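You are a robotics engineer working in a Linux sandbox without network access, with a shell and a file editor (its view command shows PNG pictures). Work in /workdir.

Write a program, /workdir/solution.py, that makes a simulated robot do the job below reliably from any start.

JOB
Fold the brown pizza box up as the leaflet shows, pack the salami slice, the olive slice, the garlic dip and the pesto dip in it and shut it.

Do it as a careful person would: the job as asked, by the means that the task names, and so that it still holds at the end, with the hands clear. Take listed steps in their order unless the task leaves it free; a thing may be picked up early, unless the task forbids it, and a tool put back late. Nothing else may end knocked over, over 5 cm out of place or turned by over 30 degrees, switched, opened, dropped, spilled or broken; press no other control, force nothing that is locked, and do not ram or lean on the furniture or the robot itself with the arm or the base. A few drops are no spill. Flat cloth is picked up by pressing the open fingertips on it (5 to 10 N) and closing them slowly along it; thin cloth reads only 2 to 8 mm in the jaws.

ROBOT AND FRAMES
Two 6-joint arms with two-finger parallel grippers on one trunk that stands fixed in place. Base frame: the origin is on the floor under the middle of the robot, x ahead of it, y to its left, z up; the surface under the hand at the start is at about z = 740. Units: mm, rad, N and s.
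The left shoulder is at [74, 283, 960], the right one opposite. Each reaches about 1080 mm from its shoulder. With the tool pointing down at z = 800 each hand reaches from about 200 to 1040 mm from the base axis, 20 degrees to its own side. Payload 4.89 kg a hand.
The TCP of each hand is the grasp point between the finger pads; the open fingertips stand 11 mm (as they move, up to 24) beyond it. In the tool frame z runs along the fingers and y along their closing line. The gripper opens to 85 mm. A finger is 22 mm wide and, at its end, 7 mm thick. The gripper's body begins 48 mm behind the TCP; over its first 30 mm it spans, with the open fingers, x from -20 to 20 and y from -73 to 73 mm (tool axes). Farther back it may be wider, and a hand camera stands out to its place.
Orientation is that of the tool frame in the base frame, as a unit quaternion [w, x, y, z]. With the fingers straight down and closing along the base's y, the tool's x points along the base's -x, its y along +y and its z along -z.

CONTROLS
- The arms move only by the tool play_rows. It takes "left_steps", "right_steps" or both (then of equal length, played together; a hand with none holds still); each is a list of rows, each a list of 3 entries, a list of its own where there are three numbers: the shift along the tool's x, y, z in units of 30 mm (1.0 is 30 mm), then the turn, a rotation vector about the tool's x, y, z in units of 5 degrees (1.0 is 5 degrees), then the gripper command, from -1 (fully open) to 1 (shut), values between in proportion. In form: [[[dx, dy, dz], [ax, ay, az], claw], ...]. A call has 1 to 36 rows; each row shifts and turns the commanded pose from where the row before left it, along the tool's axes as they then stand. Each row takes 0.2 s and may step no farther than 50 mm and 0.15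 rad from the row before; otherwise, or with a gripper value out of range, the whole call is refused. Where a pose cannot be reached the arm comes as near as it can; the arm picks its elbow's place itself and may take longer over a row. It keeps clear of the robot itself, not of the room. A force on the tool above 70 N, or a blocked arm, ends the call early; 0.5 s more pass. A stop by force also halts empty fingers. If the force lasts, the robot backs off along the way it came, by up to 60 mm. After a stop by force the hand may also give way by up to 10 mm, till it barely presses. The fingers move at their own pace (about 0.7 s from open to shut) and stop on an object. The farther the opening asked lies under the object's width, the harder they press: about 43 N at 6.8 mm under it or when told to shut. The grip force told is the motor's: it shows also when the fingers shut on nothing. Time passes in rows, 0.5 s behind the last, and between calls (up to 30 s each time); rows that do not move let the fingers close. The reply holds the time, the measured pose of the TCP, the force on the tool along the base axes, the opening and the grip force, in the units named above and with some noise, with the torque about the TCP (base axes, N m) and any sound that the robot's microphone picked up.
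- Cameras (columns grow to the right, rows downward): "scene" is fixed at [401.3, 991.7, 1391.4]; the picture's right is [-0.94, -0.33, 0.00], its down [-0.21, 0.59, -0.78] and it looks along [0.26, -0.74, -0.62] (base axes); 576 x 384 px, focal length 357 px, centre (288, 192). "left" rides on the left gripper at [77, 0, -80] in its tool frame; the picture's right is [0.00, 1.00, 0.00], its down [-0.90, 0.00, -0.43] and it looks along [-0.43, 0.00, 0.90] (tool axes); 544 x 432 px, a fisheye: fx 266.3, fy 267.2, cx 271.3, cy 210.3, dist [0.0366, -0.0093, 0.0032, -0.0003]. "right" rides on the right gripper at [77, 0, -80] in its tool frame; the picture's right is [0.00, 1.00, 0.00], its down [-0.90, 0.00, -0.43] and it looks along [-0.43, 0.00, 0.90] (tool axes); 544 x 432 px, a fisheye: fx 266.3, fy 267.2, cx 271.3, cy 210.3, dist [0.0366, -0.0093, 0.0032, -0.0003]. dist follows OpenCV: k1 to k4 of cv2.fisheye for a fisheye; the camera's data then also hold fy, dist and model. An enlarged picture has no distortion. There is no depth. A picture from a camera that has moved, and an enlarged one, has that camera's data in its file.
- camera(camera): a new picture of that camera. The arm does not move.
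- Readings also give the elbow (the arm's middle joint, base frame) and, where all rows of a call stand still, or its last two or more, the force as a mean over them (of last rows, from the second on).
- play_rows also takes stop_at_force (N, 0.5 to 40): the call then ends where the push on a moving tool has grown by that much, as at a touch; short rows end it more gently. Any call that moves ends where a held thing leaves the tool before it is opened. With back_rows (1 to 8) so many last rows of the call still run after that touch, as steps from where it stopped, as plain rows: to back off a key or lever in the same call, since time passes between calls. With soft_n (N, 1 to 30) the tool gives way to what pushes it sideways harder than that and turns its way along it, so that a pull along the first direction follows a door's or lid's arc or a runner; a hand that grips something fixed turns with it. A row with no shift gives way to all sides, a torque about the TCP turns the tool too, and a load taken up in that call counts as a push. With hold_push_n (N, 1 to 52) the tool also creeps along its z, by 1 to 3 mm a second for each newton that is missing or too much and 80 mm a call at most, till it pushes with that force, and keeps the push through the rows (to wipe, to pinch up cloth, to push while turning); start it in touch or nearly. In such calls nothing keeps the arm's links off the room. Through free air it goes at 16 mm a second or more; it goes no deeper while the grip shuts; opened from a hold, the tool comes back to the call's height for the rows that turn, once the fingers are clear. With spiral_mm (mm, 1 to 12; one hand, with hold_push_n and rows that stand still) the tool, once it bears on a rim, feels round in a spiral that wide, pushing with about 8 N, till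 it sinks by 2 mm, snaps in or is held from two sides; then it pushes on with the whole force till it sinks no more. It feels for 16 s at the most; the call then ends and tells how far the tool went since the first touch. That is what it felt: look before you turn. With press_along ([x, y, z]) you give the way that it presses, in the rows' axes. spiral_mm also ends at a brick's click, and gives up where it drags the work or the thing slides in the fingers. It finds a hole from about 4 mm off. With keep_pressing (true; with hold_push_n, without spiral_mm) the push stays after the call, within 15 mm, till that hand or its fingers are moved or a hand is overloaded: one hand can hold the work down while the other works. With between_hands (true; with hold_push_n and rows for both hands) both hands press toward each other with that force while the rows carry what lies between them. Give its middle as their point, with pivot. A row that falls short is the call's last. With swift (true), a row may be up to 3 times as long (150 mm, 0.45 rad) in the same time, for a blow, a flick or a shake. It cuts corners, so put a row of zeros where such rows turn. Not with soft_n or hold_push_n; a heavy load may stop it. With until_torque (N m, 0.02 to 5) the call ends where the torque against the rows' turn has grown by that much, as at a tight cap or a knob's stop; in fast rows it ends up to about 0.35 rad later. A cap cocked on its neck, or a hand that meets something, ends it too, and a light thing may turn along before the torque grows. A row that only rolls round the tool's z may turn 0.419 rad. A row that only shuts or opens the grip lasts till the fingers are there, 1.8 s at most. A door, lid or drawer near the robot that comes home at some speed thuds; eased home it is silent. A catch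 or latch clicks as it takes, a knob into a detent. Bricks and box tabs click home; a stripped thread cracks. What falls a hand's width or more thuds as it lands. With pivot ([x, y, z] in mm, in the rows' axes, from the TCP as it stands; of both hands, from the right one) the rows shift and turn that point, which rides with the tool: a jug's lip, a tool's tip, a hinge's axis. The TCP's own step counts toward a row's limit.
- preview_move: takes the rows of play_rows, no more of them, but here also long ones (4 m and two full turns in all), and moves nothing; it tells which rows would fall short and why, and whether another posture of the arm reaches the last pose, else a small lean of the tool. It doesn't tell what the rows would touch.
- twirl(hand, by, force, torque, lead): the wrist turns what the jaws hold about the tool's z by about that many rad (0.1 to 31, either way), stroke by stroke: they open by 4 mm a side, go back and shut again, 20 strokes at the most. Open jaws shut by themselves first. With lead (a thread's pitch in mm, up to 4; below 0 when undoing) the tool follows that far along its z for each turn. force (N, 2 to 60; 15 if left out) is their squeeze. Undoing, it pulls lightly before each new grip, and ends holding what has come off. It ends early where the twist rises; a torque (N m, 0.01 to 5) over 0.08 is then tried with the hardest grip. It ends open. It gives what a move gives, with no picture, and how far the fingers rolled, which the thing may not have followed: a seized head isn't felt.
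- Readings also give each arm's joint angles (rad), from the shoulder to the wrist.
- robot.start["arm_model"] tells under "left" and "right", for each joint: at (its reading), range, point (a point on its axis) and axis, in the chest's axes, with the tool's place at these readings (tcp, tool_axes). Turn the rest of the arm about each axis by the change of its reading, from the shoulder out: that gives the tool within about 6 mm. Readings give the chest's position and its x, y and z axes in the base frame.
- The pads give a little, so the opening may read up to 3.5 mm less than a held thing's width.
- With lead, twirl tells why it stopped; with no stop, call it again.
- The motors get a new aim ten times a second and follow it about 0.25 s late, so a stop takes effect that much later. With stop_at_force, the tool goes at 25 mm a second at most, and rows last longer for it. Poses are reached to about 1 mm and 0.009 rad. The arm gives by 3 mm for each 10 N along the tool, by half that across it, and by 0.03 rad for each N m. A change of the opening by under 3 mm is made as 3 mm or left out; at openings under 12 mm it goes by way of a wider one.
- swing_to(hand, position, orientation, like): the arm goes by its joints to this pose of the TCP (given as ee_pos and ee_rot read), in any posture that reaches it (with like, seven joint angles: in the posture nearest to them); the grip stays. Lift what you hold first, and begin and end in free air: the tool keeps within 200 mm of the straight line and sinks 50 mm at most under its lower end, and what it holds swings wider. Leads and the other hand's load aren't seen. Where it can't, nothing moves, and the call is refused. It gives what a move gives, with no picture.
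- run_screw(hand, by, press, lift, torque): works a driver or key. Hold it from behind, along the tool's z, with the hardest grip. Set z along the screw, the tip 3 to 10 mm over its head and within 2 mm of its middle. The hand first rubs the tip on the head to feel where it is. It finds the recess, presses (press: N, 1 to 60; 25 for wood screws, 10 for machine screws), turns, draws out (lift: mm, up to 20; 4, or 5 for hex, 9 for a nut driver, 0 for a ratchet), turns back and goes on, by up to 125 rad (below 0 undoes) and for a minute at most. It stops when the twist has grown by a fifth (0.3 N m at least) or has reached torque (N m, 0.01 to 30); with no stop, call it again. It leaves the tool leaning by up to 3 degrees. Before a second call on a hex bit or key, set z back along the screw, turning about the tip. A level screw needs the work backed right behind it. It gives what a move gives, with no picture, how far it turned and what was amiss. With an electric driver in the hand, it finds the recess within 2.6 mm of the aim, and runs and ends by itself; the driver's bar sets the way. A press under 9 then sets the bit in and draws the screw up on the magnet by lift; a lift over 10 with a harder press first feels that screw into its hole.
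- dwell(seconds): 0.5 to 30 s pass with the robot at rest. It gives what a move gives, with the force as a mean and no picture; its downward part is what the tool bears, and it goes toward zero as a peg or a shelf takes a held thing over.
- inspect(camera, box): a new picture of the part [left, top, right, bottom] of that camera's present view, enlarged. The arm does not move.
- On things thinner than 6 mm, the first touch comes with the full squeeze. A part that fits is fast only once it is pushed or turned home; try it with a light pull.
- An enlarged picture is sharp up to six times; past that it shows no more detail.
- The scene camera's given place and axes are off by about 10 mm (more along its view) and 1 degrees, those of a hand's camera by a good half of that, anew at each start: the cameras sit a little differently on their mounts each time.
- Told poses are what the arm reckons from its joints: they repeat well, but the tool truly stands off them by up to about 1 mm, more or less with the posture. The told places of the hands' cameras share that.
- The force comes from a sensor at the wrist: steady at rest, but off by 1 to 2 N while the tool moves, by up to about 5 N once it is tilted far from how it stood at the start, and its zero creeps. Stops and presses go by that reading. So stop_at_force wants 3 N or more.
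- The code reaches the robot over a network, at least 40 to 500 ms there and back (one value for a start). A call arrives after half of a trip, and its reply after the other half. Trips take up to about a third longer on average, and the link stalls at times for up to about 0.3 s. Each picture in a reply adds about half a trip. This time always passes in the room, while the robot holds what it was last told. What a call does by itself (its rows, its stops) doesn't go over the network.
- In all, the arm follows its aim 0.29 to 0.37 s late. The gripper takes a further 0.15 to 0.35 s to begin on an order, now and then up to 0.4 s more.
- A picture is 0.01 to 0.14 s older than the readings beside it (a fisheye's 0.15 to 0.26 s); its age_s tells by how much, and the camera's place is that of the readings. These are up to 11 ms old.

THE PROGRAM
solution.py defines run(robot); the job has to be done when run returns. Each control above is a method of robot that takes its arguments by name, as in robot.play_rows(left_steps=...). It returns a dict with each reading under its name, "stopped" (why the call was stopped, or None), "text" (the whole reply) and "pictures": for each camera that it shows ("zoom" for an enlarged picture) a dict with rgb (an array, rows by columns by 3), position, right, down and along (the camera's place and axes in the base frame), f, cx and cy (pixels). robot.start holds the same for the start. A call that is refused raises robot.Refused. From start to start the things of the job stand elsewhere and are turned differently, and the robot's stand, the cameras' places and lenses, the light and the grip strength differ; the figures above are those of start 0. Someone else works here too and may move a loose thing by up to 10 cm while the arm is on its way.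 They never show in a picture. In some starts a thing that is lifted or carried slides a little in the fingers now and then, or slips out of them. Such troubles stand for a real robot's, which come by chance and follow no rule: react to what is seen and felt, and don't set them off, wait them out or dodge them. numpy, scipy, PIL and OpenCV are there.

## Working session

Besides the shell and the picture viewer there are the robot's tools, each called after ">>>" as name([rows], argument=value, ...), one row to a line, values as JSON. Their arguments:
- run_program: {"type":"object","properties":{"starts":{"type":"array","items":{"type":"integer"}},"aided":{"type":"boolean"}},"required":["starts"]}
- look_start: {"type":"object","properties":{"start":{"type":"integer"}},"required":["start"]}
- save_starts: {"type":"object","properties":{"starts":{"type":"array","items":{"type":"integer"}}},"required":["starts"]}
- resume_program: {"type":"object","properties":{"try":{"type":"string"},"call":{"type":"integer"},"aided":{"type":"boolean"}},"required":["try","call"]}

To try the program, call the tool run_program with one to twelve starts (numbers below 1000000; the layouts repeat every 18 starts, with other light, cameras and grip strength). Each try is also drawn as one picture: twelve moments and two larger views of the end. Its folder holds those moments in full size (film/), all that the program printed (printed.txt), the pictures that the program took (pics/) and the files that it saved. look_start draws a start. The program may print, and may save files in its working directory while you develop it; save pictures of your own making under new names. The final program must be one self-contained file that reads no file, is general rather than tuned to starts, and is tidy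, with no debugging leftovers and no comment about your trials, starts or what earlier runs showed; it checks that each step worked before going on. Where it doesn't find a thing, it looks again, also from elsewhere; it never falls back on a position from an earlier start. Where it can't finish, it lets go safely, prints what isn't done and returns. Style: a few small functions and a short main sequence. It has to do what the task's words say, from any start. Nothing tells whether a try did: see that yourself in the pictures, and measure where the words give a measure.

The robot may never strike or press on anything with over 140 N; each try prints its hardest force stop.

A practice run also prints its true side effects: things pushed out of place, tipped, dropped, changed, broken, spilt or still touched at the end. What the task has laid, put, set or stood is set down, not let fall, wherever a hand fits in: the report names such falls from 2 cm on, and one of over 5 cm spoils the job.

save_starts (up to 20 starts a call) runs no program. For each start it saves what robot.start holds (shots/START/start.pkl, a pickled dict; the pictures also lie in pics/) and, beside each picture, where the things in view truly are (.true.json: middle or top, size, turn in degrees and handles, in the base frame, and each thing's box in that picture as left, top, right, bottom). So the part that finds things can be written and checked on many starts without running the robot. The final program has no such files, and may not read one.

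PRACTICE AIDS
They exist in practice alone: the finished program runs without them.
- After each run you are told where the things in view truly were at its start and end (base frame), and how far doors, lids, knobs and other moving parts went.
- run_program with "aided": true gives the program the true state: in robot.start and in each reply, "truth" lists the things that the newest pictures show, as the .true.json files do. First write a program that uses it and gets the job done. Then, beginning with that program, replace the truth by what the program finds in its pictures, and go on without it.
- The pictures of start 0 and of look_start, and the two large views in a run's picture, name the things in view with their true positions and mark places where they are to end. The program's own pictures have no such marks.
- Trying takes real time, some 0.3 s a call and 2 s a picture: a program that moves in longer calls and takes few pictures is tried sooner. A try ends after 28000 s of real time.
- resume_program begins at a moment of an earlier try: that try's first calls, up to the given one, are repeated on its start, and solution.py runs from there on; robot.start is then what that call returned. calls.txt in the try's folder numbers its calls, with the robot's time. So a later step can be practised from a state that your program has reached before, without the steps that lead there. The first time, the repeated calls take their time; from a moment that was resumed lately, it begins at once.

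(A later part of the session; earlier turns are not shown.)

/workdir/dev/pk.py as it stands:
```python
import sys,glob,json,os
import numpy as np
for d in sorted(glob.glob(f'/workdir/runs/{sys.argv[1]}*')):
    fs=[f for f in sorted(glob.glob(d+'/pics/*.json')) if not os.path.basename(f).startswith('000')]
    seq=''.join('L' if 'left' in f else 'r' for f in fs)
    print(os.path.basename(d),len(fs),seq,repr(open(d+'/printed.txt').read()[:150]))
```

```bash
cd /workdir && cmp solution.py old/solution_107.py && echo same && wc -l solution.py && python dev/pk.py 107; ls; ls -d */107* 2>/dev/null | head -20
```

```text
same
1213 solution.py
107_start218 57 LLLLLLLrrrLLLrrrrrLLLLLLLLLrrrrrrrrrrrrrrrrrrrrrrrrrrrrLr ''
107_start219 54 LLLLLLLrrrLLLrrrrrLLLLLLLLLrrrrrrrrrrrrrrrrrrrrrrrrrLr ''
107_start220 57 LLLLLLLrrrLLLrrrrrLLLLLLLLLrrrrrrrrrrrrrrrrrrrrrrrrrrrrLr ''
107_start222 57 LLLLLLLrrrLLLrrrrrLLLLLLLLLrrrrrrrrrrrrrrrrrrrrrrrrrrrrLr ''
107_start223 56 LLLLLLrrrLLLrrrrrLLLLLLLLLrrrrrrrrrrrrrrrrrrrrrrrrrrrrLr ''
107_start224 54 LLLLLLLrrrLLLrrrrrLLLLLLLLLrrrrrrrrrrrrrrrrrrrrrrrrrLr ''
107_start226 56 LLLLLLLrrrLLLrrrrrLLLLLLLLLLLrrrrrrrrrrrrrrrrrrrrrrrrrLr ''
107_start227 54 LLLLLLLrrrLLLrrrrrLLLLLLLLLrrrrrrrrrrrrrrrrrrrrrrrrrLr ''
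107_start229 55 LLLLLLLLrrrLLLrrrrrLLLLLLLLLrrrrrrrrrrrrrrrrrrrrrrrrrLr ''
107_start230 53 LLLLLLrrrLLLrrrrrLLLLLLLLLrrrrrrrrrrrrrrrrrrrrrrrrrLr ''
107_start232 54 LLLLLLLrrrLLLrrrrrLLLLLLLLLrrrrrrrrrrrrrrrrrrrrrrrrrLr ''
107_start233 56 LLLLLLLrrrLLLrrrrrLLLLLLLLLLLrrrrrrrrrrrrrrrrrrrrrrrrrLr ''
dev
old
pics
runs
shots
solution.py
src
start0
runs/107_start218
runs/107_start219
runs/107_start220
runs/107_start222
runs/107_start223
runs/107_start224
runs/107_start226
runs/107_start227
runs/107_start229
runs/107_start230
runs/107_start232
runs/107_start233
```

```bash
cd /workdir && cat dev/pm2.py; ls runs/107_start218 runs/107_start218/pics | head -90; tail -n 110 runs/107_start218/calls.txt | cut -c1-170
```

```text
exec(open('/workdir/dev/V.py').read())
ims=[]
for spec in sys.argv[1:]:
    d,a,b=spec.split(':'); fs=[f for f in sorted(glob.glob(f'/workdir/runs/{d}/pics/*.png')) if not os.path.basename(f).startswith('000')]
    for f in fs[int(a):int(b) or None]:
        im=cv2.resize(cv2.imread(f)[...,::-1].copy(),None,fx=.4,fy=.4,interpolation=cv2.INTER_AREA); cv2.putText(im,d[-3:]+' '+os.path.basename(f)[:3],(2,14),0,.5,(255,255,0),1); ims.append(im)
save(ims,6)
runs/107_start218:
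calls.txt
film
film.png
pics
printed.txt
solution.py

runs/107_start218/pics:
000_left.json
000_left.png
000_right.json
000_right.png
000_scene.json
000_scene.png
002_left.json
002_left.png
005_left.json
005_left.png
008_left.json
008_left.png
010_left.json
010_left.png
013_left.json
013_left.png
023_left.json
023_left.png
033_left.json
033_left.png
039_right.json
039_right.png
042_right.json
042_right.png
044_right.json
044_right.png
051_left.json
051_left.png
061_left.json
061_left.png
070_left.json
070_left.png
085_right.json
085_right.png
092_right.json
092_right.png
100_right.json
100_right.png
123_right.json
123_right.png
131_right.json
131_right.png
137_left.json
137_left.png
148_left.json
148_left.png
154_left.json
154_left.png
161_left.json
161_left.png
168_left.json
168_left.png
175_left.json
175_left.png
189_left.json
189_left.png
203_left.json
203_left.png
211_left.json
211_left.png
218_right.json
218_right.png
220_right.json
220_right.png
222_right.json
222_right.png
231_right.json
231_right.png
240_right.json
240_right.png
242_right.json
242_right.png
246_right.json
246_right.png
248_right.json
248_right.png
250_right.json
250_right.png
260_right.json
260_right.png
268_right.json
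212 655.7 s play_rows
213 657.2 s play_rows
214 658.3 s dwell
215 660.0 s play_rows
216 664.4 s play_rows
217 665.5 s play_rows
218 665.6 s camera
219 668.6 s play_rows
220 672.5 s play_rows
221 673.6 s play_rows
222 674.7 s dwell
223 675.6 s play_rows
224 676.7 s play_rows
225 678.0 s play_rows
226 678.1 s camera
227 679.7 s play_rows
228 679.8 s camera
229 681.5 s play_rows
230 682.5 s play_rows
231 685.6 s play_rows
232 685.8 s camera
233 687.8 s play_rows
234 687.9 s camera
235 689.5 s play_rows
236 689.6 s camera
237 690.7 s play_rows
238 692.7 s play_rows
239 693.6 s play_rows
240 695.1 s play_rows
241 696.2 s dwell
242 697.9 s play_rows
243 701.8 s play_rows
244 702.9 s play_rows
245 703.0 s camera
246 706.5 s play_rows
247 710.0 s play_rows
248 711.7 s play_rows
249 712.8 s dwell
250 713.7 s play_rows
251 714.6 s play_rows
252 716.4 s play_rows
253 716.5 s camera
254 718.1 s play_rows
255 718.2 s camera
256 719.3 s play_rows
257 720.2 s play_rows
258 723.1 s play_rows
259 723.2 s camera
260 725.0 s play_rows
261 725.1 s camera
262 726.7 s play_rows
263 726.8 s camera
264 728.3 s play_rows
265 729.4 s dwell
266 730.5 s play_rows
267 731.5 s play_rows
268 732.4 s play_rows
269 734.1 s play_rows
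270 734.2 s camera
271 736.3 s play_rows
272 736.4 s camera
273 738.0 s play_rows
274 738.0 s camera
275 739.2 s play_rows
276 741.1 s play_rows
277 742.1 s play_rows
278 743.4 s play_rows
279 744.5 s dwell
280 746.2 s play_rows
281 750.1 s play_rows
282 751.3 s play_rows
283 751.4 s camera
284 754.5 s play_rows
285 758.3 s play_rows
286 759.7 s play_rows
287 760.7 s dwell
288 761.7 s play_rows
289 762.6 s play_rows
290 763.9 s play_rows
291 764.0 s camera
292 765.6 s play_rows
293 765.6 s camera
294 766.7 s play_rows
295 767.6 s play_rows
296 769.4 s play_rows
297 769.5 s camera
298 772.8 s play_rows
299 773.8 s play_rows
300 775.7 s play_rows
301 778.6 s play_rows
302 778.8 s camera
303 784.9 s play_rows
304 786.4 s play_rows
305 790.1 s play_rows
306 797.4 s play_rows
307 800.5 s play_rows
308 801.8 s play_rows
309 805.1 s play_rows
310 808.6 s play_rows
311 814.4 s play_rows
312 815.9 s play_rows
313 817.9 s play_rows
314 819.2 s play_rows
315 820.1 s play_rows
316 821.0 s play_rows
317 822.5 s play_rows
318 824.9 s play_rows
319 835.5 s dwell
320 837.4 s play_rows
321 837.5 s camera
```

>>> run_program(starts=[221,225,228,231,234,235])

```text
start 221: the program ran to its end; ended at 852 s after 305 calls; force stops 0; side effects: none; picture: runs/108_start221/film.png
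truly, at the start (base frame, mm): brown pizza box middle [804.0, 150.0, 741.0], turned -6.0 degrees; salami slice middle [952.0, -218.0, 760.0], turned 77.0 degrees; brown pizza box inside top [804.0, 152.0, 743.0], turned -6.0 degrees; olive slice middle [873.0, -199.0, 760.0], turned 77.0 degrees; garlic dip middle [784.0, -215.0, 763.0], turned 77.0 degrees; pesto dip middle [760.0, -138.0, 763.0], turned 77.0 degrees; brown pizza box left side middle [688.0, 162.0, 741.0], turned to 0.0 degrees (shut 90.0, open 0.0); brown pizza box left back ear middle [700.0, 282.0, 741.0], turned to 0.0 degrees (shut 90.0, open 0.0); brown pizza box left front ear middle [676.0, 40.0, 741.0], turned to -0.0 degrees (shut 90.0, open 0.0); soap valve middle [748.0, -405.0, 752.0], turned -90.0 degrees; bristle head middle [678.0, -475.0, 759.0], turned -90.0 degrees; brown pizza box back wall middle [816.0, 272.0, 741.0], turned to -0.0 degrees (shut 90.0, open 0.0); brown pizza box front wall middle [792.0, 29.0, 741.0], turned to -0.0 degrees (shut 90.0, open 0.0); brown pizza box wall top middle [789.0, 1.0, 741.0], turned to -0.0 degrees (shut 90.0, open 0.0); pump spring middle [778.0, -475.0, 753.0], turned -90.0 degrees; brown pizza box left lid wing middle [721.0, 401.0, 741.0], turned to 0.0 degrees (shut 90.0, open 0.0)
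truly, at the end (base frame, mm): brown pizza box middle [763.0, 136.0, 741.0], turned 20.0 degrees; salami slice middle [754.0, 98.0, 753.0], turned 20.0 degrees; brown pizza box inside top [763.0, 138.0, 743.0], turned 20.0 degrees; olive slice middle [724.0, 168.0, 753.0], turned 20.0 degrees; garlic dip middle [825.0, 125.0, 756.0], turned 81.0 degrees; pesto dip middle [797.0, 194.0, 756.0], turned 75.0 degrees; brown pizza box wall top middle [796.0, 49.0, 792.0], turned to 87.0 degrees (shut 90.0, open 0.0); brown pizza box lid flap middle [793.0, 56.0, 771.0], turned to 87.3 degrees (shut 90.0, open 0.0); brown pizza box front wall middle [797.0, 46.0, 767.0], turned to 89.4 degrees (shut 90.0, open 0.0); brown pizza box inner wall middle [795.0, 52.0, 767.0], turned to 92.2 degrees (shut 90.0, open 0.0); brown pizza box left front ear middle [737.0, 27.0, 767.0], turned to 89.6 degrees (shut 90.0, open 0.0); brown pizza box lid middle [761.0, 143.0, 792.0], turned to 92.3 degrees (shut 90.0, open 0.0); brown pizza box right lid wing middle [843.0, 170.0, 772.0], turned to 92.8 degrees (shut 90.0, open 0.0); brown pizza box left lid wing middle [681.0, 110.0, 772.0], turned to 92.9 degrees (shut 90.0, open 0.0); brown pizza box right side middle [849.0, 168.0, 767.0], turned to 89.6 degrees (shut 90.0, open 0.0); brown pizza box left side middle [678.0, 105.0, 767.0], turned to 89.9 degrees (shut 90.0, open 0.0)
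truly, parts that move: brown pizza box left side turns from 90 (shut) to 0 (open) degrees: 0 at the start, 0 to 138 on the way, 89.9 at the end; brown pizza box left back ear turns from 90 (shut) to 0 (open) degrees: 0 at the start, -7.1 to 143.6 on the way, 89.4 at the end; brown pizza box left front ear turns from 90 (shut) to 0 (open) degrees: -0 at the start, -7.1 to 139.9 on the way, 89.6 at the end; brown pizza box back wall turns from 90 (shut) to 0 (open) degrees: -0 at the start, -0 to 90.5 on the way, 87.5 at the end; brown pizza box front wall turns from 90 (shut) to 0 (open) degrees: -0 at the start, -0.1 to 90.6 on the way, 89.4 at the end; brown pizza box wall top turns from 90 (shut) to 0 (open) degrees: -0 at the start, -0 to 97.7 on the way, 87 at the end; brown pizza box left lid wing turns from 90 (shut) to 0 (open) degrees: 0 at the start, 0 to 155.8 on the way, 92.9 at the end; brown pizza box lid turns from 90 (shut) to 0 (open) degrees: 0 at the start, -0.5 to 92.3 on the way, 92.3 at the end

start 225: the program ran to its end; ended at 822 s after 318 calls; force stops 0; side effects: none; picture: runs/108_start225/film.png
truly, at the start (base frame, mm): brown pizza box middle [826.0, 96.0, 741.0], turned -9.0 degrees; salami slice middle [723.0, -188.0, 760.0], turned -87.0 degrees; brown pizza box inside top [827.0, 98.0, 743.0], turned -9.0 degrees; olive slice middle [805.0, -184.0, 760.0], turned -87.0 degrees; garlic dip middle [886.0, -145.0, 763.0], turned -87.0 degrees; pesto dip middle [929.0, -213.0, 763.0], turned -87.0 degrees; soap valve middle [748.0, -405.0, 752.0], turned -90.0 degrees; bristle head middle [678.0, -475.0, 759.0], turned -90.0 degrees; pump spring middle [778.0, -475.0, 753.0], turned -90.0 degrees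; serving board middle [823.0, -183.0, 745.0], turned -87.0 degrees; pump piston middle [848.0, -430.0, 754.0], turned -90.0 degrees; brown pizza box left side middle [711.0, 115.0, 741.0], turned to 0.0 degrees (shut 90.0, open 0.0); brown pizza box left back ear middle [731.0, 235.0, 741.0], turned to 0.0 degrees (shut 90.0, open 0.0); brown pizza box inner wall middle [798.0, -80.0, 741.0], turned to 0.0 degrees (shut 90.0, open 0.0); brown pizza box left front ear middle [692.0, -6.0, 741.0], turned to -0.0 degrees (shut 90.0, open 0.0); brown pizza box wall top middle [802.0, -52.0, 741.0], turned to -0.0 degrees (shut 90.0, open 0.0)
truly, at the end (base frame, mm): brown pizza box middle [765.0, 135.0, 741.0], turned 20.0 degrees; salami slice middle [757.0, 97.0, 753.0], turned -160.0 degrees; brown pizza box inside top [765.0, 137.0, 743.0], turned 20.0 degrees; olive slice middle [730.0, 165.0, 753.0], turned -160.0 degrees; garlic dip middle [826.0, 123.0, 756.0], turned -59.0 degrees; pesto dip middle [801.0, 191.0, 756.0], turned -81.0 degrees; brown pizza box wall top middle [798.0, 48.0, 792.0], turned to 86.7 degrees (shut 90.0, open 0.0); brown pizza box lid flap middle [795.0, 55.0, 771.0], turned to 87.2 degrees (shut 90.0, open 0.0); brown pizza box front wall middle [799.0, 45.0, 767.0], turned to 89.4 degrees (shut 90.0, open 0.0); brown pizza box inner wall middle [797.0, 51.0, 767.0], turned to 92.4 degrees (shut 90.0, open 0.0); brown pizza box lid middle [763.0, 142.0, 792.0], turned to 92.5 degrees (shut 90.0, open 0.0); brown pizza box right lid wing middle [844.0, 169.0, 772.0], turned to 93.0 degrees (shut 90.0, open 0.0); brown pizza box left lid wing middle [683.0, 109.0, 772.0], turned to 92.3 degrees (shut 90.0, open 0.0); brown pizza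 box right side middle [850.0, 167.0, 767.0], turned to 91.0 degrees (shut 90.0, open 0.0); brown pizza box left side middle [680.0, 103.0, 767.0], turned to 90.4 degrees (shut 90.0, open 0.0); leaflet middle [1066.0, 85.0, 885.0], turned -89.0 degrees
truly, parts that move: brown pizza box left side turns from 90 (shut) to 0 (open) degrees: 0 at the start, 0 to 139.3 on the way, 90.4 at the end; brown pizza box left back ear turns from 90 (shut) to 0 (open) degrees: 0 at the start, -9.7 to 143.7 on the way, 89.5 at the end; brown pizza box inner wall turns from 90 (shut) to 0 (open) degrees: 0 at the start, 0 to 109.3 on the way, 92.4 at the end; brown pizza box left front ear turns from 90 (shut) to 0 (open) degrees: -0 at the start, -9.8 to 136 on the way, 89.6 at the end; brown pizza box wall top turns from 90 (shut) to 0 (open) degrees: -0 at the start, -0 to 97.5 on the way, 86.7 at the end; brown pizza box back wall turns from 90 (shut) to 0 (open) degrees: -0 at the start, -0 to 90.5 on the way, 87.5 at the end; brown pizza box lid turns from 90 (shut) to 0 (open) degrees: 0 at the start, -0.4 to 92.5 on the way, 92.5 at the end; brown pizza box left lid wing turns from 90 (shut) to 0 (open) degrees: 0 at the start, 0 to 155 on the way, 92.3 at the end

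start 228: the program ran to its end; ended at 924 s after 336 calls; force stops 1, the hardest at 70 N; side effects: none; picture: runs/108_start228/film.png
truly, at the start (base frame, mm): brown pizza box middle [814.0, 304.0, 741.0], turned 33.0 degrees; salami slice middle [791.0, -80.0, 760.0], turned -78.0 degrees; brown pizza box inside top [813.0, 306.0, 743.0], turned 33.0 degrees; olive slice middle [871.0, -64.0, 760.0], turned -78.0 degrees; garlic dip middle [946.0, -13.0, 763.0], turned -78.0 degrees; pesto dip middle [999.0, -74.0, 763.0], turned -78.0 degrees; brown pizza box back wall middle [748.0, 407.0, 741.0], turned to -0.0 degrees (shut 90.0, open 0.0); brown pizza box left back ear middle [651.0, 343.0, 741.0], turned to 0.0 degrees (shut 90.0, open 0.0); brown pizza box lid middle [685.0, 504.0, 741.0], turned to -0.0 degrees (shut 90.0, open 0.0); brown pizza box left lid wing middle [593.0, 449.0, 741.0], turned to 0.0 degrees (shut 90.0, open 0.0); brown pizza box left side middle [716.0, 241.0, 741.0], turned to 0.0 degrees (shut 90.0, open 0.0); brown pizza box right back ear middle [846.0, 469.0, 741.0], turned to 0.0 degrees (shut 90.0, open 0.0); brown pizza box right lid wing middle [772.0, 565.0, 741.0], turned to 0.0 degrees (shut 90.0, open 0.0); bristle head middle [678.0, -325.0, 759.0], turned -90.0 degrees; brown pizza box lid flap middle [624.0, 598.0, 741.0], turned to 0.0 degrees (shut 90.0, open 0.0); brown pizza box right side middle [912.0, 368.0, 741.0], turned to 0.0 degrees (shut 90.0, open 0.0)
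truly, at the end (base frame, mm): brown pizza box middle [760.0, 160.0, 741.0], turned 20.0 degrees; salami slice middle [750.0, 121.0, 753.0], turned -160.0 degrees; brown pizza box inside top [759.0, 161.0, 743.0], turned 20.0 degrees; olive slice middle [725.0, 190.0, 753.0], turned -160.0 degrees; garlic dip middle [822.0, 147.0, 756.0], turned -83.0 degrees; pesto dip middle [795.0, 216.0, 756.0], turned -79.0 degrees; brown pizza box wall top middle [792.0, 72.0, 792.0], turned to 87.5 degrees (shut 90.0, open 0.0); brown pizza box lid flap middle [789.0, 80.0, 773.0], turned to 87.7 degrees (shut 90.0, open 0.0); brown pizza box front wall middle [793.0, 69.0, 767.0], turned to 89.4 degrees (shut 90.0, open 0.0); brown pizza box inner wall middle [791.0, 75.0, 767.0], turned to 91.7 degrees (shut 90.0, open 0.0); brown pizza box lid middle [757.0, 166.0, 793.0], turned to 91.9 degrees (shut 90.0, open 0.0); serving board middle [889.0, -60.0, 745.0], turned -78.0 degrees; brown pizza box right lid wing middle [838.0, 192.0, 773.0], turned to 96.7 degrees (shut 90.0, open 0.0); brown pizza box right side middle [846.0, 191.0, 767.0], turned to 89.6 degrees (shut 90.0, open 0.0); brown pizza box left lid wing middle [678.0, 133.0, 773.0], turned to 92.5 degrees (shut 90.0, open 0.0); brown pizza box left side middle [674.0, 128.0, 767.0], turned to 90.1 degrees (shut 90.0, open 0.0)
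truly, parts that move: brown pizza box back wall turns from 90 (shut) to 0 (open) degrees: -0 at the start, -0 to 90.5 on the way, 87.4 at the end; brown pizza box left back ear turns from 90 (shut) to 0 (open) degrees: 0 at the start, -8.8 to 143.1 on the way, 89.4 at the end; brown pizza box lid turns from 90 (shut) to 0 (open) degrees: -0 at the start, -0.5 to 91.9 on the way, 91.9 at the end; brown pizza box left lid wing turns from 90 (shut) to 0 (open) degrees: 0 at the start, 0 to 154.8 on the way, 92.5 at the end; brown pizza box left side turns from 90 (shut) to 0 (open) degrees: 0 at the start, 0 to 138.8 on the way, 90.1 at the end; brown pizza box right back ear turns from 90 (shut) to 0 (open) degrees: 0 at the start, -7.4 to 143.6 on the way, 89.4 at the end; brown pizza box right lid wing turns from 90 (shut) to 0 (open) degrees: 0 at the start, -0.2 to 162.6 on the way, 96.7 at the end; brown pizza box lid flap turns from 90 (shut) to 0 (open) degrees: 0 at the start, 0 to 111.7 on the way, 87.7 at the end

start 231: the program ran to its end; ended at 905 s after 337 calls; force stops 1, the hardest at 70 N; side effects: none; picture: runs/108_start231/film.png
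truly, at the start (base frame, mm): brown pizza box middle [813.0, 68.0, 741.0], turned 19.0 degrees; salami slice middle [1025.0, -189.0, 760.0], turned 114.0 degrees; brown pizza box inside top [812.0, 69.0, 743.0], turned 19.0 degrees; olive slice middle [950.0, -223.0, 760.0], turned 114.0 degrees; garlic dip middle [889.0, -289.0, 763.0], turned 114.0 degrees; pesto dip middle [823.0, -242.0, 763.0], turned 114.0 degrees; bristle head middle [678.0, -475.0, 759.0], turned -90.0 degrees; soap valve middle [748.0, -405.0, 752.0], turned -90.0 degrees; brown pizza box left back ear middle [663.0, 144.0, 741.0], turned to 0.0 degrees (shut 90.0, open 0.0); pump spring middle [778.0, -475.0, 753.0], turned -90.0 degrees; brown pizza box left side middle [702.0, 30.0, 741.0], turned to 0.0 degrees (shut 90.0, open 0.0); brown pizza box left lid wing middle [633.0, 261.0, 741.0], turned to 0.0 degrees (shut 90.0, open 0.0); pump piston middle [848.0, -430.0, 754.0], turned -90.0 degrees; brown pizza box back wall middle [773.0, 183.0, 741.0], turned to -0.0 degrees (shut 90.0, open 0.0); brush stand middle [758.0, -590.0, 751.0], turned -90.0 degrees; brown pizza box lid middle [735.0, 293.0, 741.0], turned to 0.0 degrees (shut 90.0, open 0.0)
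truly, at the end (base frame, mm): brown pizza box middle [765.0, 132.0, 741.0], turned 21.0 degrees; salami slice middle [755.0, 94.0, 753.0], turned -159.0 degrees; brown pizza box inside top [765.0, 134.0, 743.0], turned 21.0 degrees; olive slice middle [728.0, 162.0, 753.0], turned -159.0 degrees; garlic dip middle [825.0, 121.0, 756.0], turned 126.0 degrees; pesto dip middle [800.0, 190.0, 756.0], turned 122.0 degrees; brown pizza box wall top middle [800.0, 45.0, 792.0], turned to 87.7 degrees (shut 90.0, open 0.0); brown pizza box lid flap middle [797.0, 53.0, 772.0], turned to 87.3 degrees (shut 90.0, open 0.0); brown pizza box front wall middle [801.0, 42.0, 767.0], turned to 89.4 degrees (shut 90.0, open 0.0); brown pizza box inner wall middle [798.0, 49.0, 767.0], turned to 91.5 degrees (shut 90.0, open 0.0); brown pizza box left front ear middle [742.0, 22.0, 767.0], turned to 89.6 degrees (shut 90.0, open 0.0); brown pizza box lid middle [763.0, 139.0, 792.0], turned to 92.3 degrees (shut 90.0, open 0.0); brown pizza box left lid wing middle [683.0, 104.0, 772.0], turned to 90.9 degrees (shut 90.0, open 0.0); brown pizza box right lid wing middle [844.0, 167.0, 772.0], turned to 92.8 degrees (shut 90.0, open 0.0); brown pizza box left side middle [680.0, 99.0, 767.0], turned to 89.5 degrees (shut 90.0, open 0.0); brown pizza box right side middle [851.0, 166.0, 767.0], turned to 90.2 degrees (shut 90.0, open 0.0)
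truly, parts that move: brown pizza box left back ear turns from 90 (shut) to 0 (open) degrees: 0 at the start, -10 to 141.9 on the way, 89.4 at the end; brown pizza box left side turns from 90 (shut) to 0 (open) degrees: 0 at the start, 0 to 139.4 on the way, 89.5 at the end; brown pizza box left lid wing turns from 90 (shut) to 0 (open) degrees: 0 at the start, 0 to 153.7 on the way, 90.9 at the end; brown pizza box back wall turns from 90 (shut) to 0 (open) degrees: -0 at the start, -0 to 90.5 on the way, 87.5 at the end; brown pizza box lid turns from 90 (shut) to 0 (open) degrees: 0 at the start, -1.1 to 92.3 on the way, 92.3 at the end; brown pizza box right lid wing turns from 90 (shut) to 0 (open) degrees: 0 at the start, -0.4 to 155.7 on the way, 92.8 at the end; brown pizza box right back ear turns from 90 (shut) to 0 (open) degrees: 0 at the start, -4.2 to 145 on the way, 89.5 at the end; brown pizza box lid flap turns from 90 (shut) to 0 (open) degrees: 0 at the start, 0 to 112.4 on the way, 87.3 at the end

start 234: the program ran to its end; ended at 878 s after 344 calls; force stops 1, the hardest at 70 N; side effects: none; picture: runs/108_start234/film.png
truly, at the start (base frame, mm): brown pizza box middle [662.0, 275.0, 741.0], turned 18.0 degrees; salami slice middle [921.0, -108.0, 760.0], turned 73.0 degrees; brown pizza box inside top [662.0, 277.0, 743.0], turned 18.0 degrees; olive slice middle [843.0, -83.0, 760.0], turned 73.0 degrees; garlic dip middle [753.0, -92.0, 763.0], turned 73.0 degrees; pesto dip middle [736.0, -13.0, 763.0], turned 73.0 degrees; brown pizza box left back ear middle [515.0, 355.0, 741.0], turned to 0.0 degrees (shut 90.0, open 0.0); brown pizza box left side middle [551.0, 240.0, 741.0], turned to 0.0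 degrees (shut 90.0, open 0.0); brown pizza box back wall middle [625.0, 391.0, 741.0], turned to -0.0 degrees (shut 90.0, open 0.0); brown pizza box left lid wing middle [487.0, 473.0, 741.0], turned to 0.0 degrees (shut 90.0, open 0.0); brown pizza box lid middle [590.0, 502.0, 741.0], turned to 0.0 degrees (shut 90.0, open 0.0); brown pizza box left front ear middle [589.0, 123.0, 741.0], turned to -0.0 degrees (shut 90.0, open 0.0); brown pizza box right back ear middle [736.0, 426.0, 741.0], turned to 0.0 degrees (shut 90.0, open 0.0); brown pizza box right side middle [774.0, 311.0, 741.0], turned to 0.0 degrees (shut 90.0, open 0.0); brown pizza box front wall middle [699.0, 159.0, 741.0], turned to -0.0 degrees (shut 90.0, open 0.0); soap valve middle [598.0, -255.0, 752.0], turned -90.0 degrees
truly, at the end (base frame, mm): brown pizza box middle [653.0, 182.0, 741.0], turned 15.0 degrees; salami slice middle [639.0, 144.0, 753.0], turned 15.0 degrees; brown pizza box inside top [652.0, 183.0, 743.0], turned 15.0 degrees; olive slice middle [619.0, 215.0, 753.0], turned 15.0 degrees; garlic dip middle [712.0, 164.0, 756.0], turned 63.0 degrees; pesto dip middle [694.0, 236.0, 756.0], turned 57.0 degrees; brown pizza box wall top middle [678.0, 92.0, 792.0], turned to 86.2 degrees (shut 90.0, open 0.0); brown pizza box lid flap middle [676.0, 100.0, 771.0], turned to 87.2 degrees (shut 90.0, open 0.0); brown pizza box front wall middle [679.0, 88.0, 767.0], turned to 89.4 degrees (shut 90.0, open 0.0); brown pizza box inner wall middle [677.0, 95.0, 767.0], turned to 92.9 degrees (shut 90.0, open 0.0); brown pizza box lid middle [651.0, 189.0, 792.0], turned to 92.4 degrees (shut 90.0, open 0.0); brown pizza box left lid wing middle [569.0, 162.0, 772.0], turned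 to 92.2 degrees (shut 90.0, open 0.0); brown pizza box left side middle [565.0, 157.0, 767.0], turned to 90.3 degrees (shut 90.0, open 0.0); brown pizza box right lid wing middle [734.0, 208.0, 772.0], turned to 94.1 degrees (shut 90.0, open 0.0); brown pizza box right side middle [741.0, 206.0, 767.0], turned to 90.8 degrees (shut 90.0, open 0.0); serving board middle [825.0, -78.0, 745.0], turned 73.0 degrees
truly, parts that move: brown pizza box left back ear turns from 90 (shut) to 0 (open) degrees: 0 at the start, -9.7 to 144.3 on the way, 89.5 at the end; brown pizza box left side turns from 90 (shut) to 0 (open) degrees: 0 at the start, 0 to 139.3 on the way, 90.3 at the end; brown pizza box back wall turns from 90 (shut) to 0 (open) degrees: -0 at the start, -0.2 to 90.5 on the way, 87.5 at the end; brown pizza box left lid wing turns from 90 (shut) to 0 (open) degrees: 0 at the start, 0 to 154.9 on the way, 92.2 at the end; brown pizza box lid turns from 90 (shut) to 0 (open) degrees: 0 at the start, -0.5 to 92.4 on the way, 92.4 at the end; brown pizza box left front ear turns from 90 (shut) to 0 (open) degrees: -0 at the start, -9.7 to 137 on the way, 89.6 at the end; brown pizza box right back ear turns from 90 (shut) to 0 (open) degrees: 0 at the start, -7.4 to 145.5 on the way, 89.5 at the end; brown pizza box right side turns from 90 (shut) to 0 (open) degrees: 0 at the start, 0 to 138.2 on the way, 90.8 at the end

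start 235: the program ran to its end; ended at 914 s after 326 calls; force stops 0; side effects: none; picture: runs/108_start235/film.png
truly, at the start (base frame, mm): brown pizza box middle [809.0, 128.0, 741.0], turned 2.0 degrees; salami slice middle [740.0, -165.0, 760.0], turned -96.0 degrees; brown pizza box inside top [809.0, 130.0, 743.0], turned 2.0 degrees; olive slice middle [821.0, -174.0, 760.0], turned -96.0 degrees; garlic dip middle [907.0, -148.0, 763.0], turned -96.0 degrees; pesto dip middle [940.0, -222.0, 763.0], turned -96.0 degrees; brown pizza box left side middle [692.0, 124.0, 741.0], turned to 0.0 degrees (shut 90.0, open 0.0); brown pizza box left back ear middle [689.0, 245.0, 741.0], turned to 0.0 degrees (shut 90.0, open 0.0); brown pizza box left front ear middle [697.0, 2.0, 741.0], turned to -0.0 degrees (shut 90.0, open 0.0); bristle head middle [678.0, -475.0, 759.0], turned -90.0 degrees; soap valve middle [748.0, -405.0, 752.0], turned -90.0 degrees; pump spring middle [778.0, -475.0, 753.0], turned -90.0 degrees; brown pizza box left lid wing middle [695.0, 366.0, 741.0], turned to 0.0 degrees (shut 90.0, open 0.0); brown pizza box back wall middle [805.0, 250.0, 741.0], turned to -0.0 degrees (shut 90.0, open 0.0); brown pizza box front wall middle [813.0, 6.0, 741.0], turned to -0.0 degrees (shut 90.0, open 0.0); brown pizza box wall top middle [814.0, -22.0, 741.0], turned to -0.0 degrees (shut 90.0, open 0.0)
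truly, at the end (base frame, mm): brown pizza box middle [763.0, 137.0, 741.0], turned 20.0 degrees; salami slice middle [752.0, 98.0, 753.0], turned -160.0 degrees; brown pizza box inside top [762.0, 138.0, 743.0], turned 20.0 degrees; olive slice middle [726.0, 168.0, 753.0], turned -160.0 degrees; garlic dip middle [826.0, 125.0, 756.0], turned -94.0 degrees; pesto dip middle [799.0, 195.0, 756.0], turned -89.0 degrees; brown pizza box wall top middle [795.0, 49.0, 792.0], turned to 87.5 degrees (shut 90.0, open 0.0); brown pizza box lid flap middle [792.0, 56.0, 772.0], turned to 87.3 degrees (shut 90.0, open 0.0); brown pizza box front wall middle [796.0, 46.0, 767.0], turned to 89.4 degrees (shut 90.0, open 0.0); brown pizza box inner wall middle [794.0, 52.0, 767.0], turned to 91.7 degrees (shut 90.0, open 0.0); brown pizza box left front ear middle [737.0, 27.0, 767.0], turned to 89.6 degrees (shut 90.0, open 0.0); brown pizza box lid middle [761.0, 143.0, 792.0], turned to 92.3 degrees (shut 90.0, open 0.0); brown pizza box right lid wing middle [842.0, 169.0, 772.0], turned to 93.2 degrees (shut 90.0, open 0.0); brown pizza box left lid wing middle [681.0, 110.0, 772.0], turned to 92.1 degrees (shut 90.0, open 0.0); brown pizza box right side middle [849.0, 168.0, 767.0], turned to 89.2 degrees (shut 90.0, open 0.0); brown pizza box left side middle [677.0, 105.0, 767.0], turned to 89.9 degrees (shut 90.0, open 0.0)
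truly, parts that move: brown pizza box left side turns from 90 (shut) to 0 (open) degrees: 0 at the start, 0 to 137.5 on the way, 89.9 at the end; brown pizza box left back ear turns from 90 (shut) to 0 (open) degrees: 0 at the start, -6.1 to 143.9 on the way, 89.4 at the end; brown pizza box left front ear turns from 90 (shut) to 0 (open) degrees: -0 at the start, -6.1 to 139.6 on the way, 89.6 at the end; brown pizza box left lid wing turns from 90 (shut) to 0 (open) degrees: 0 at the start, -0.1 to 154.3 on the way, 92.1 at the end; brown pizza box back wall turns from 90 (shut) to 0 (open) degrees: -0 at the start, -0 to 90.5 on the way, 87.5 at the end; brown pizza box front wall turns from 90 (shut) to 0 (open) degrees: -0 at the start, -0.1 to 90.6 on the way, 89.4 at the end; brown pizza box wall top turns from 90 (shut) to 0 (open) degrees: -0 at the start, -0 to 97.2 on the way, 87.5 at the end; brown pizza box lid turns from 90 (shut) to 0 (open) degrees: 0 at the start, -0.5 to 92.3 on the way, 92.3 at the end
```

```bash
cd /workdir; python dev/pk.py 108; for s in 228 231 234; do echo == $s; grep -v -E "^[0-9]+ [0-9.]+ s [a-z_]+$" runs/108_start$s/calls.txt | head; done; ls src dev | head -120
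```

```text
108_start221 54 LLLLLLLrrrLLLrrrrrLLLLLLLLLrrrrrrrrrrrrrrrrrrrrrrrrrLr ''
108_start225 57 LLLLLLLrrrLLLrrrrrLLLLLLLLLrrrrrrrrrrrrrrrrrrrrrrrrrrrrLr ''
108_start228 60 LLLLLLLLrrrLLLLLLLrrrrrLLLLLLLLLrrrrrrrrrrrrrrrrrrrrrrrrrrLr ''
108_start231 61 LLLLLLLrrrLLLLLLLrrrrrLLLLLLLLLrrrrrrrrrrrrrrrrrrrrrrrrrrrrLr ''
108_start234 60 LLLLLLLrrrLLLLLLLrrrrrLLLLLLLLLLLrrrrrrrrrrrrrrrrrrrrrrrrrLr ''
108_start235 57 LLLLLLLrrrLLLrrrrrLLLLLLLLLrrrrrrrrrrrrrrrrrrrrrrrrrrrrLr ''
== 228
== 231
== 234
dev:
D0.pkl
D1.pkl
V.py
avg.npy
build.sh
cal0.pkl
cal1.pkl
cam.py
colours.pkl
data.py
e1.py
e2.py
e3.py
e4.py
ears.pkl
exp.py
exp15.py
f0.py
f1.py
f10.py
f11.py
f11_0.pkl
f11_1.pkl
f12.py
f13.py
f2.py
f3.py
f4.py
f5.py
f6.py
f7.py
f8.py
f9.py
fake.py
flip.pkl
flipD.pkl
g1.py
g2.py
g3.py
glob.pkl
ik.py
k1.py
lamp.py
lay.pkl
lay.py
lib0.py
lib1.py
lib2.py
lib2_039.py
ls.py
m.png
m114.png
m115.png
m118.png
m120.png
m123.png
m125.png
m129.png
m131.png
m2.png
mc.py
mc2.py
mc3.py
mc4.py
mont.py
mounts.pkl
o0
o0.txt
o1.txt
par.sh
pk.py
pm.py
pm2.py
probe.py
r2.py
r3.py
r4.py
r5.py
r6.py
reach.py
s1.py
sabotage.py
sheet.py
sheet_left0.png
sheet_left1.png
sheet_right0.png
sheet_right1.png
sheet_scene0.png
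sheet_scene1.png
sub.py
sum.py
t1.py
t10.py
t2.py
t3.py
t4.py
t5.py
t6.py
t7.py
t8.py
t9.py
tab.py
v0.py
v1.py
v10.py
v2.py
v3.py
v4.py
v5.py
v6.py
v7.py
v8.py
v9.py
wingik.py

src:
a_base.py
b_model.py
b_see.py
```

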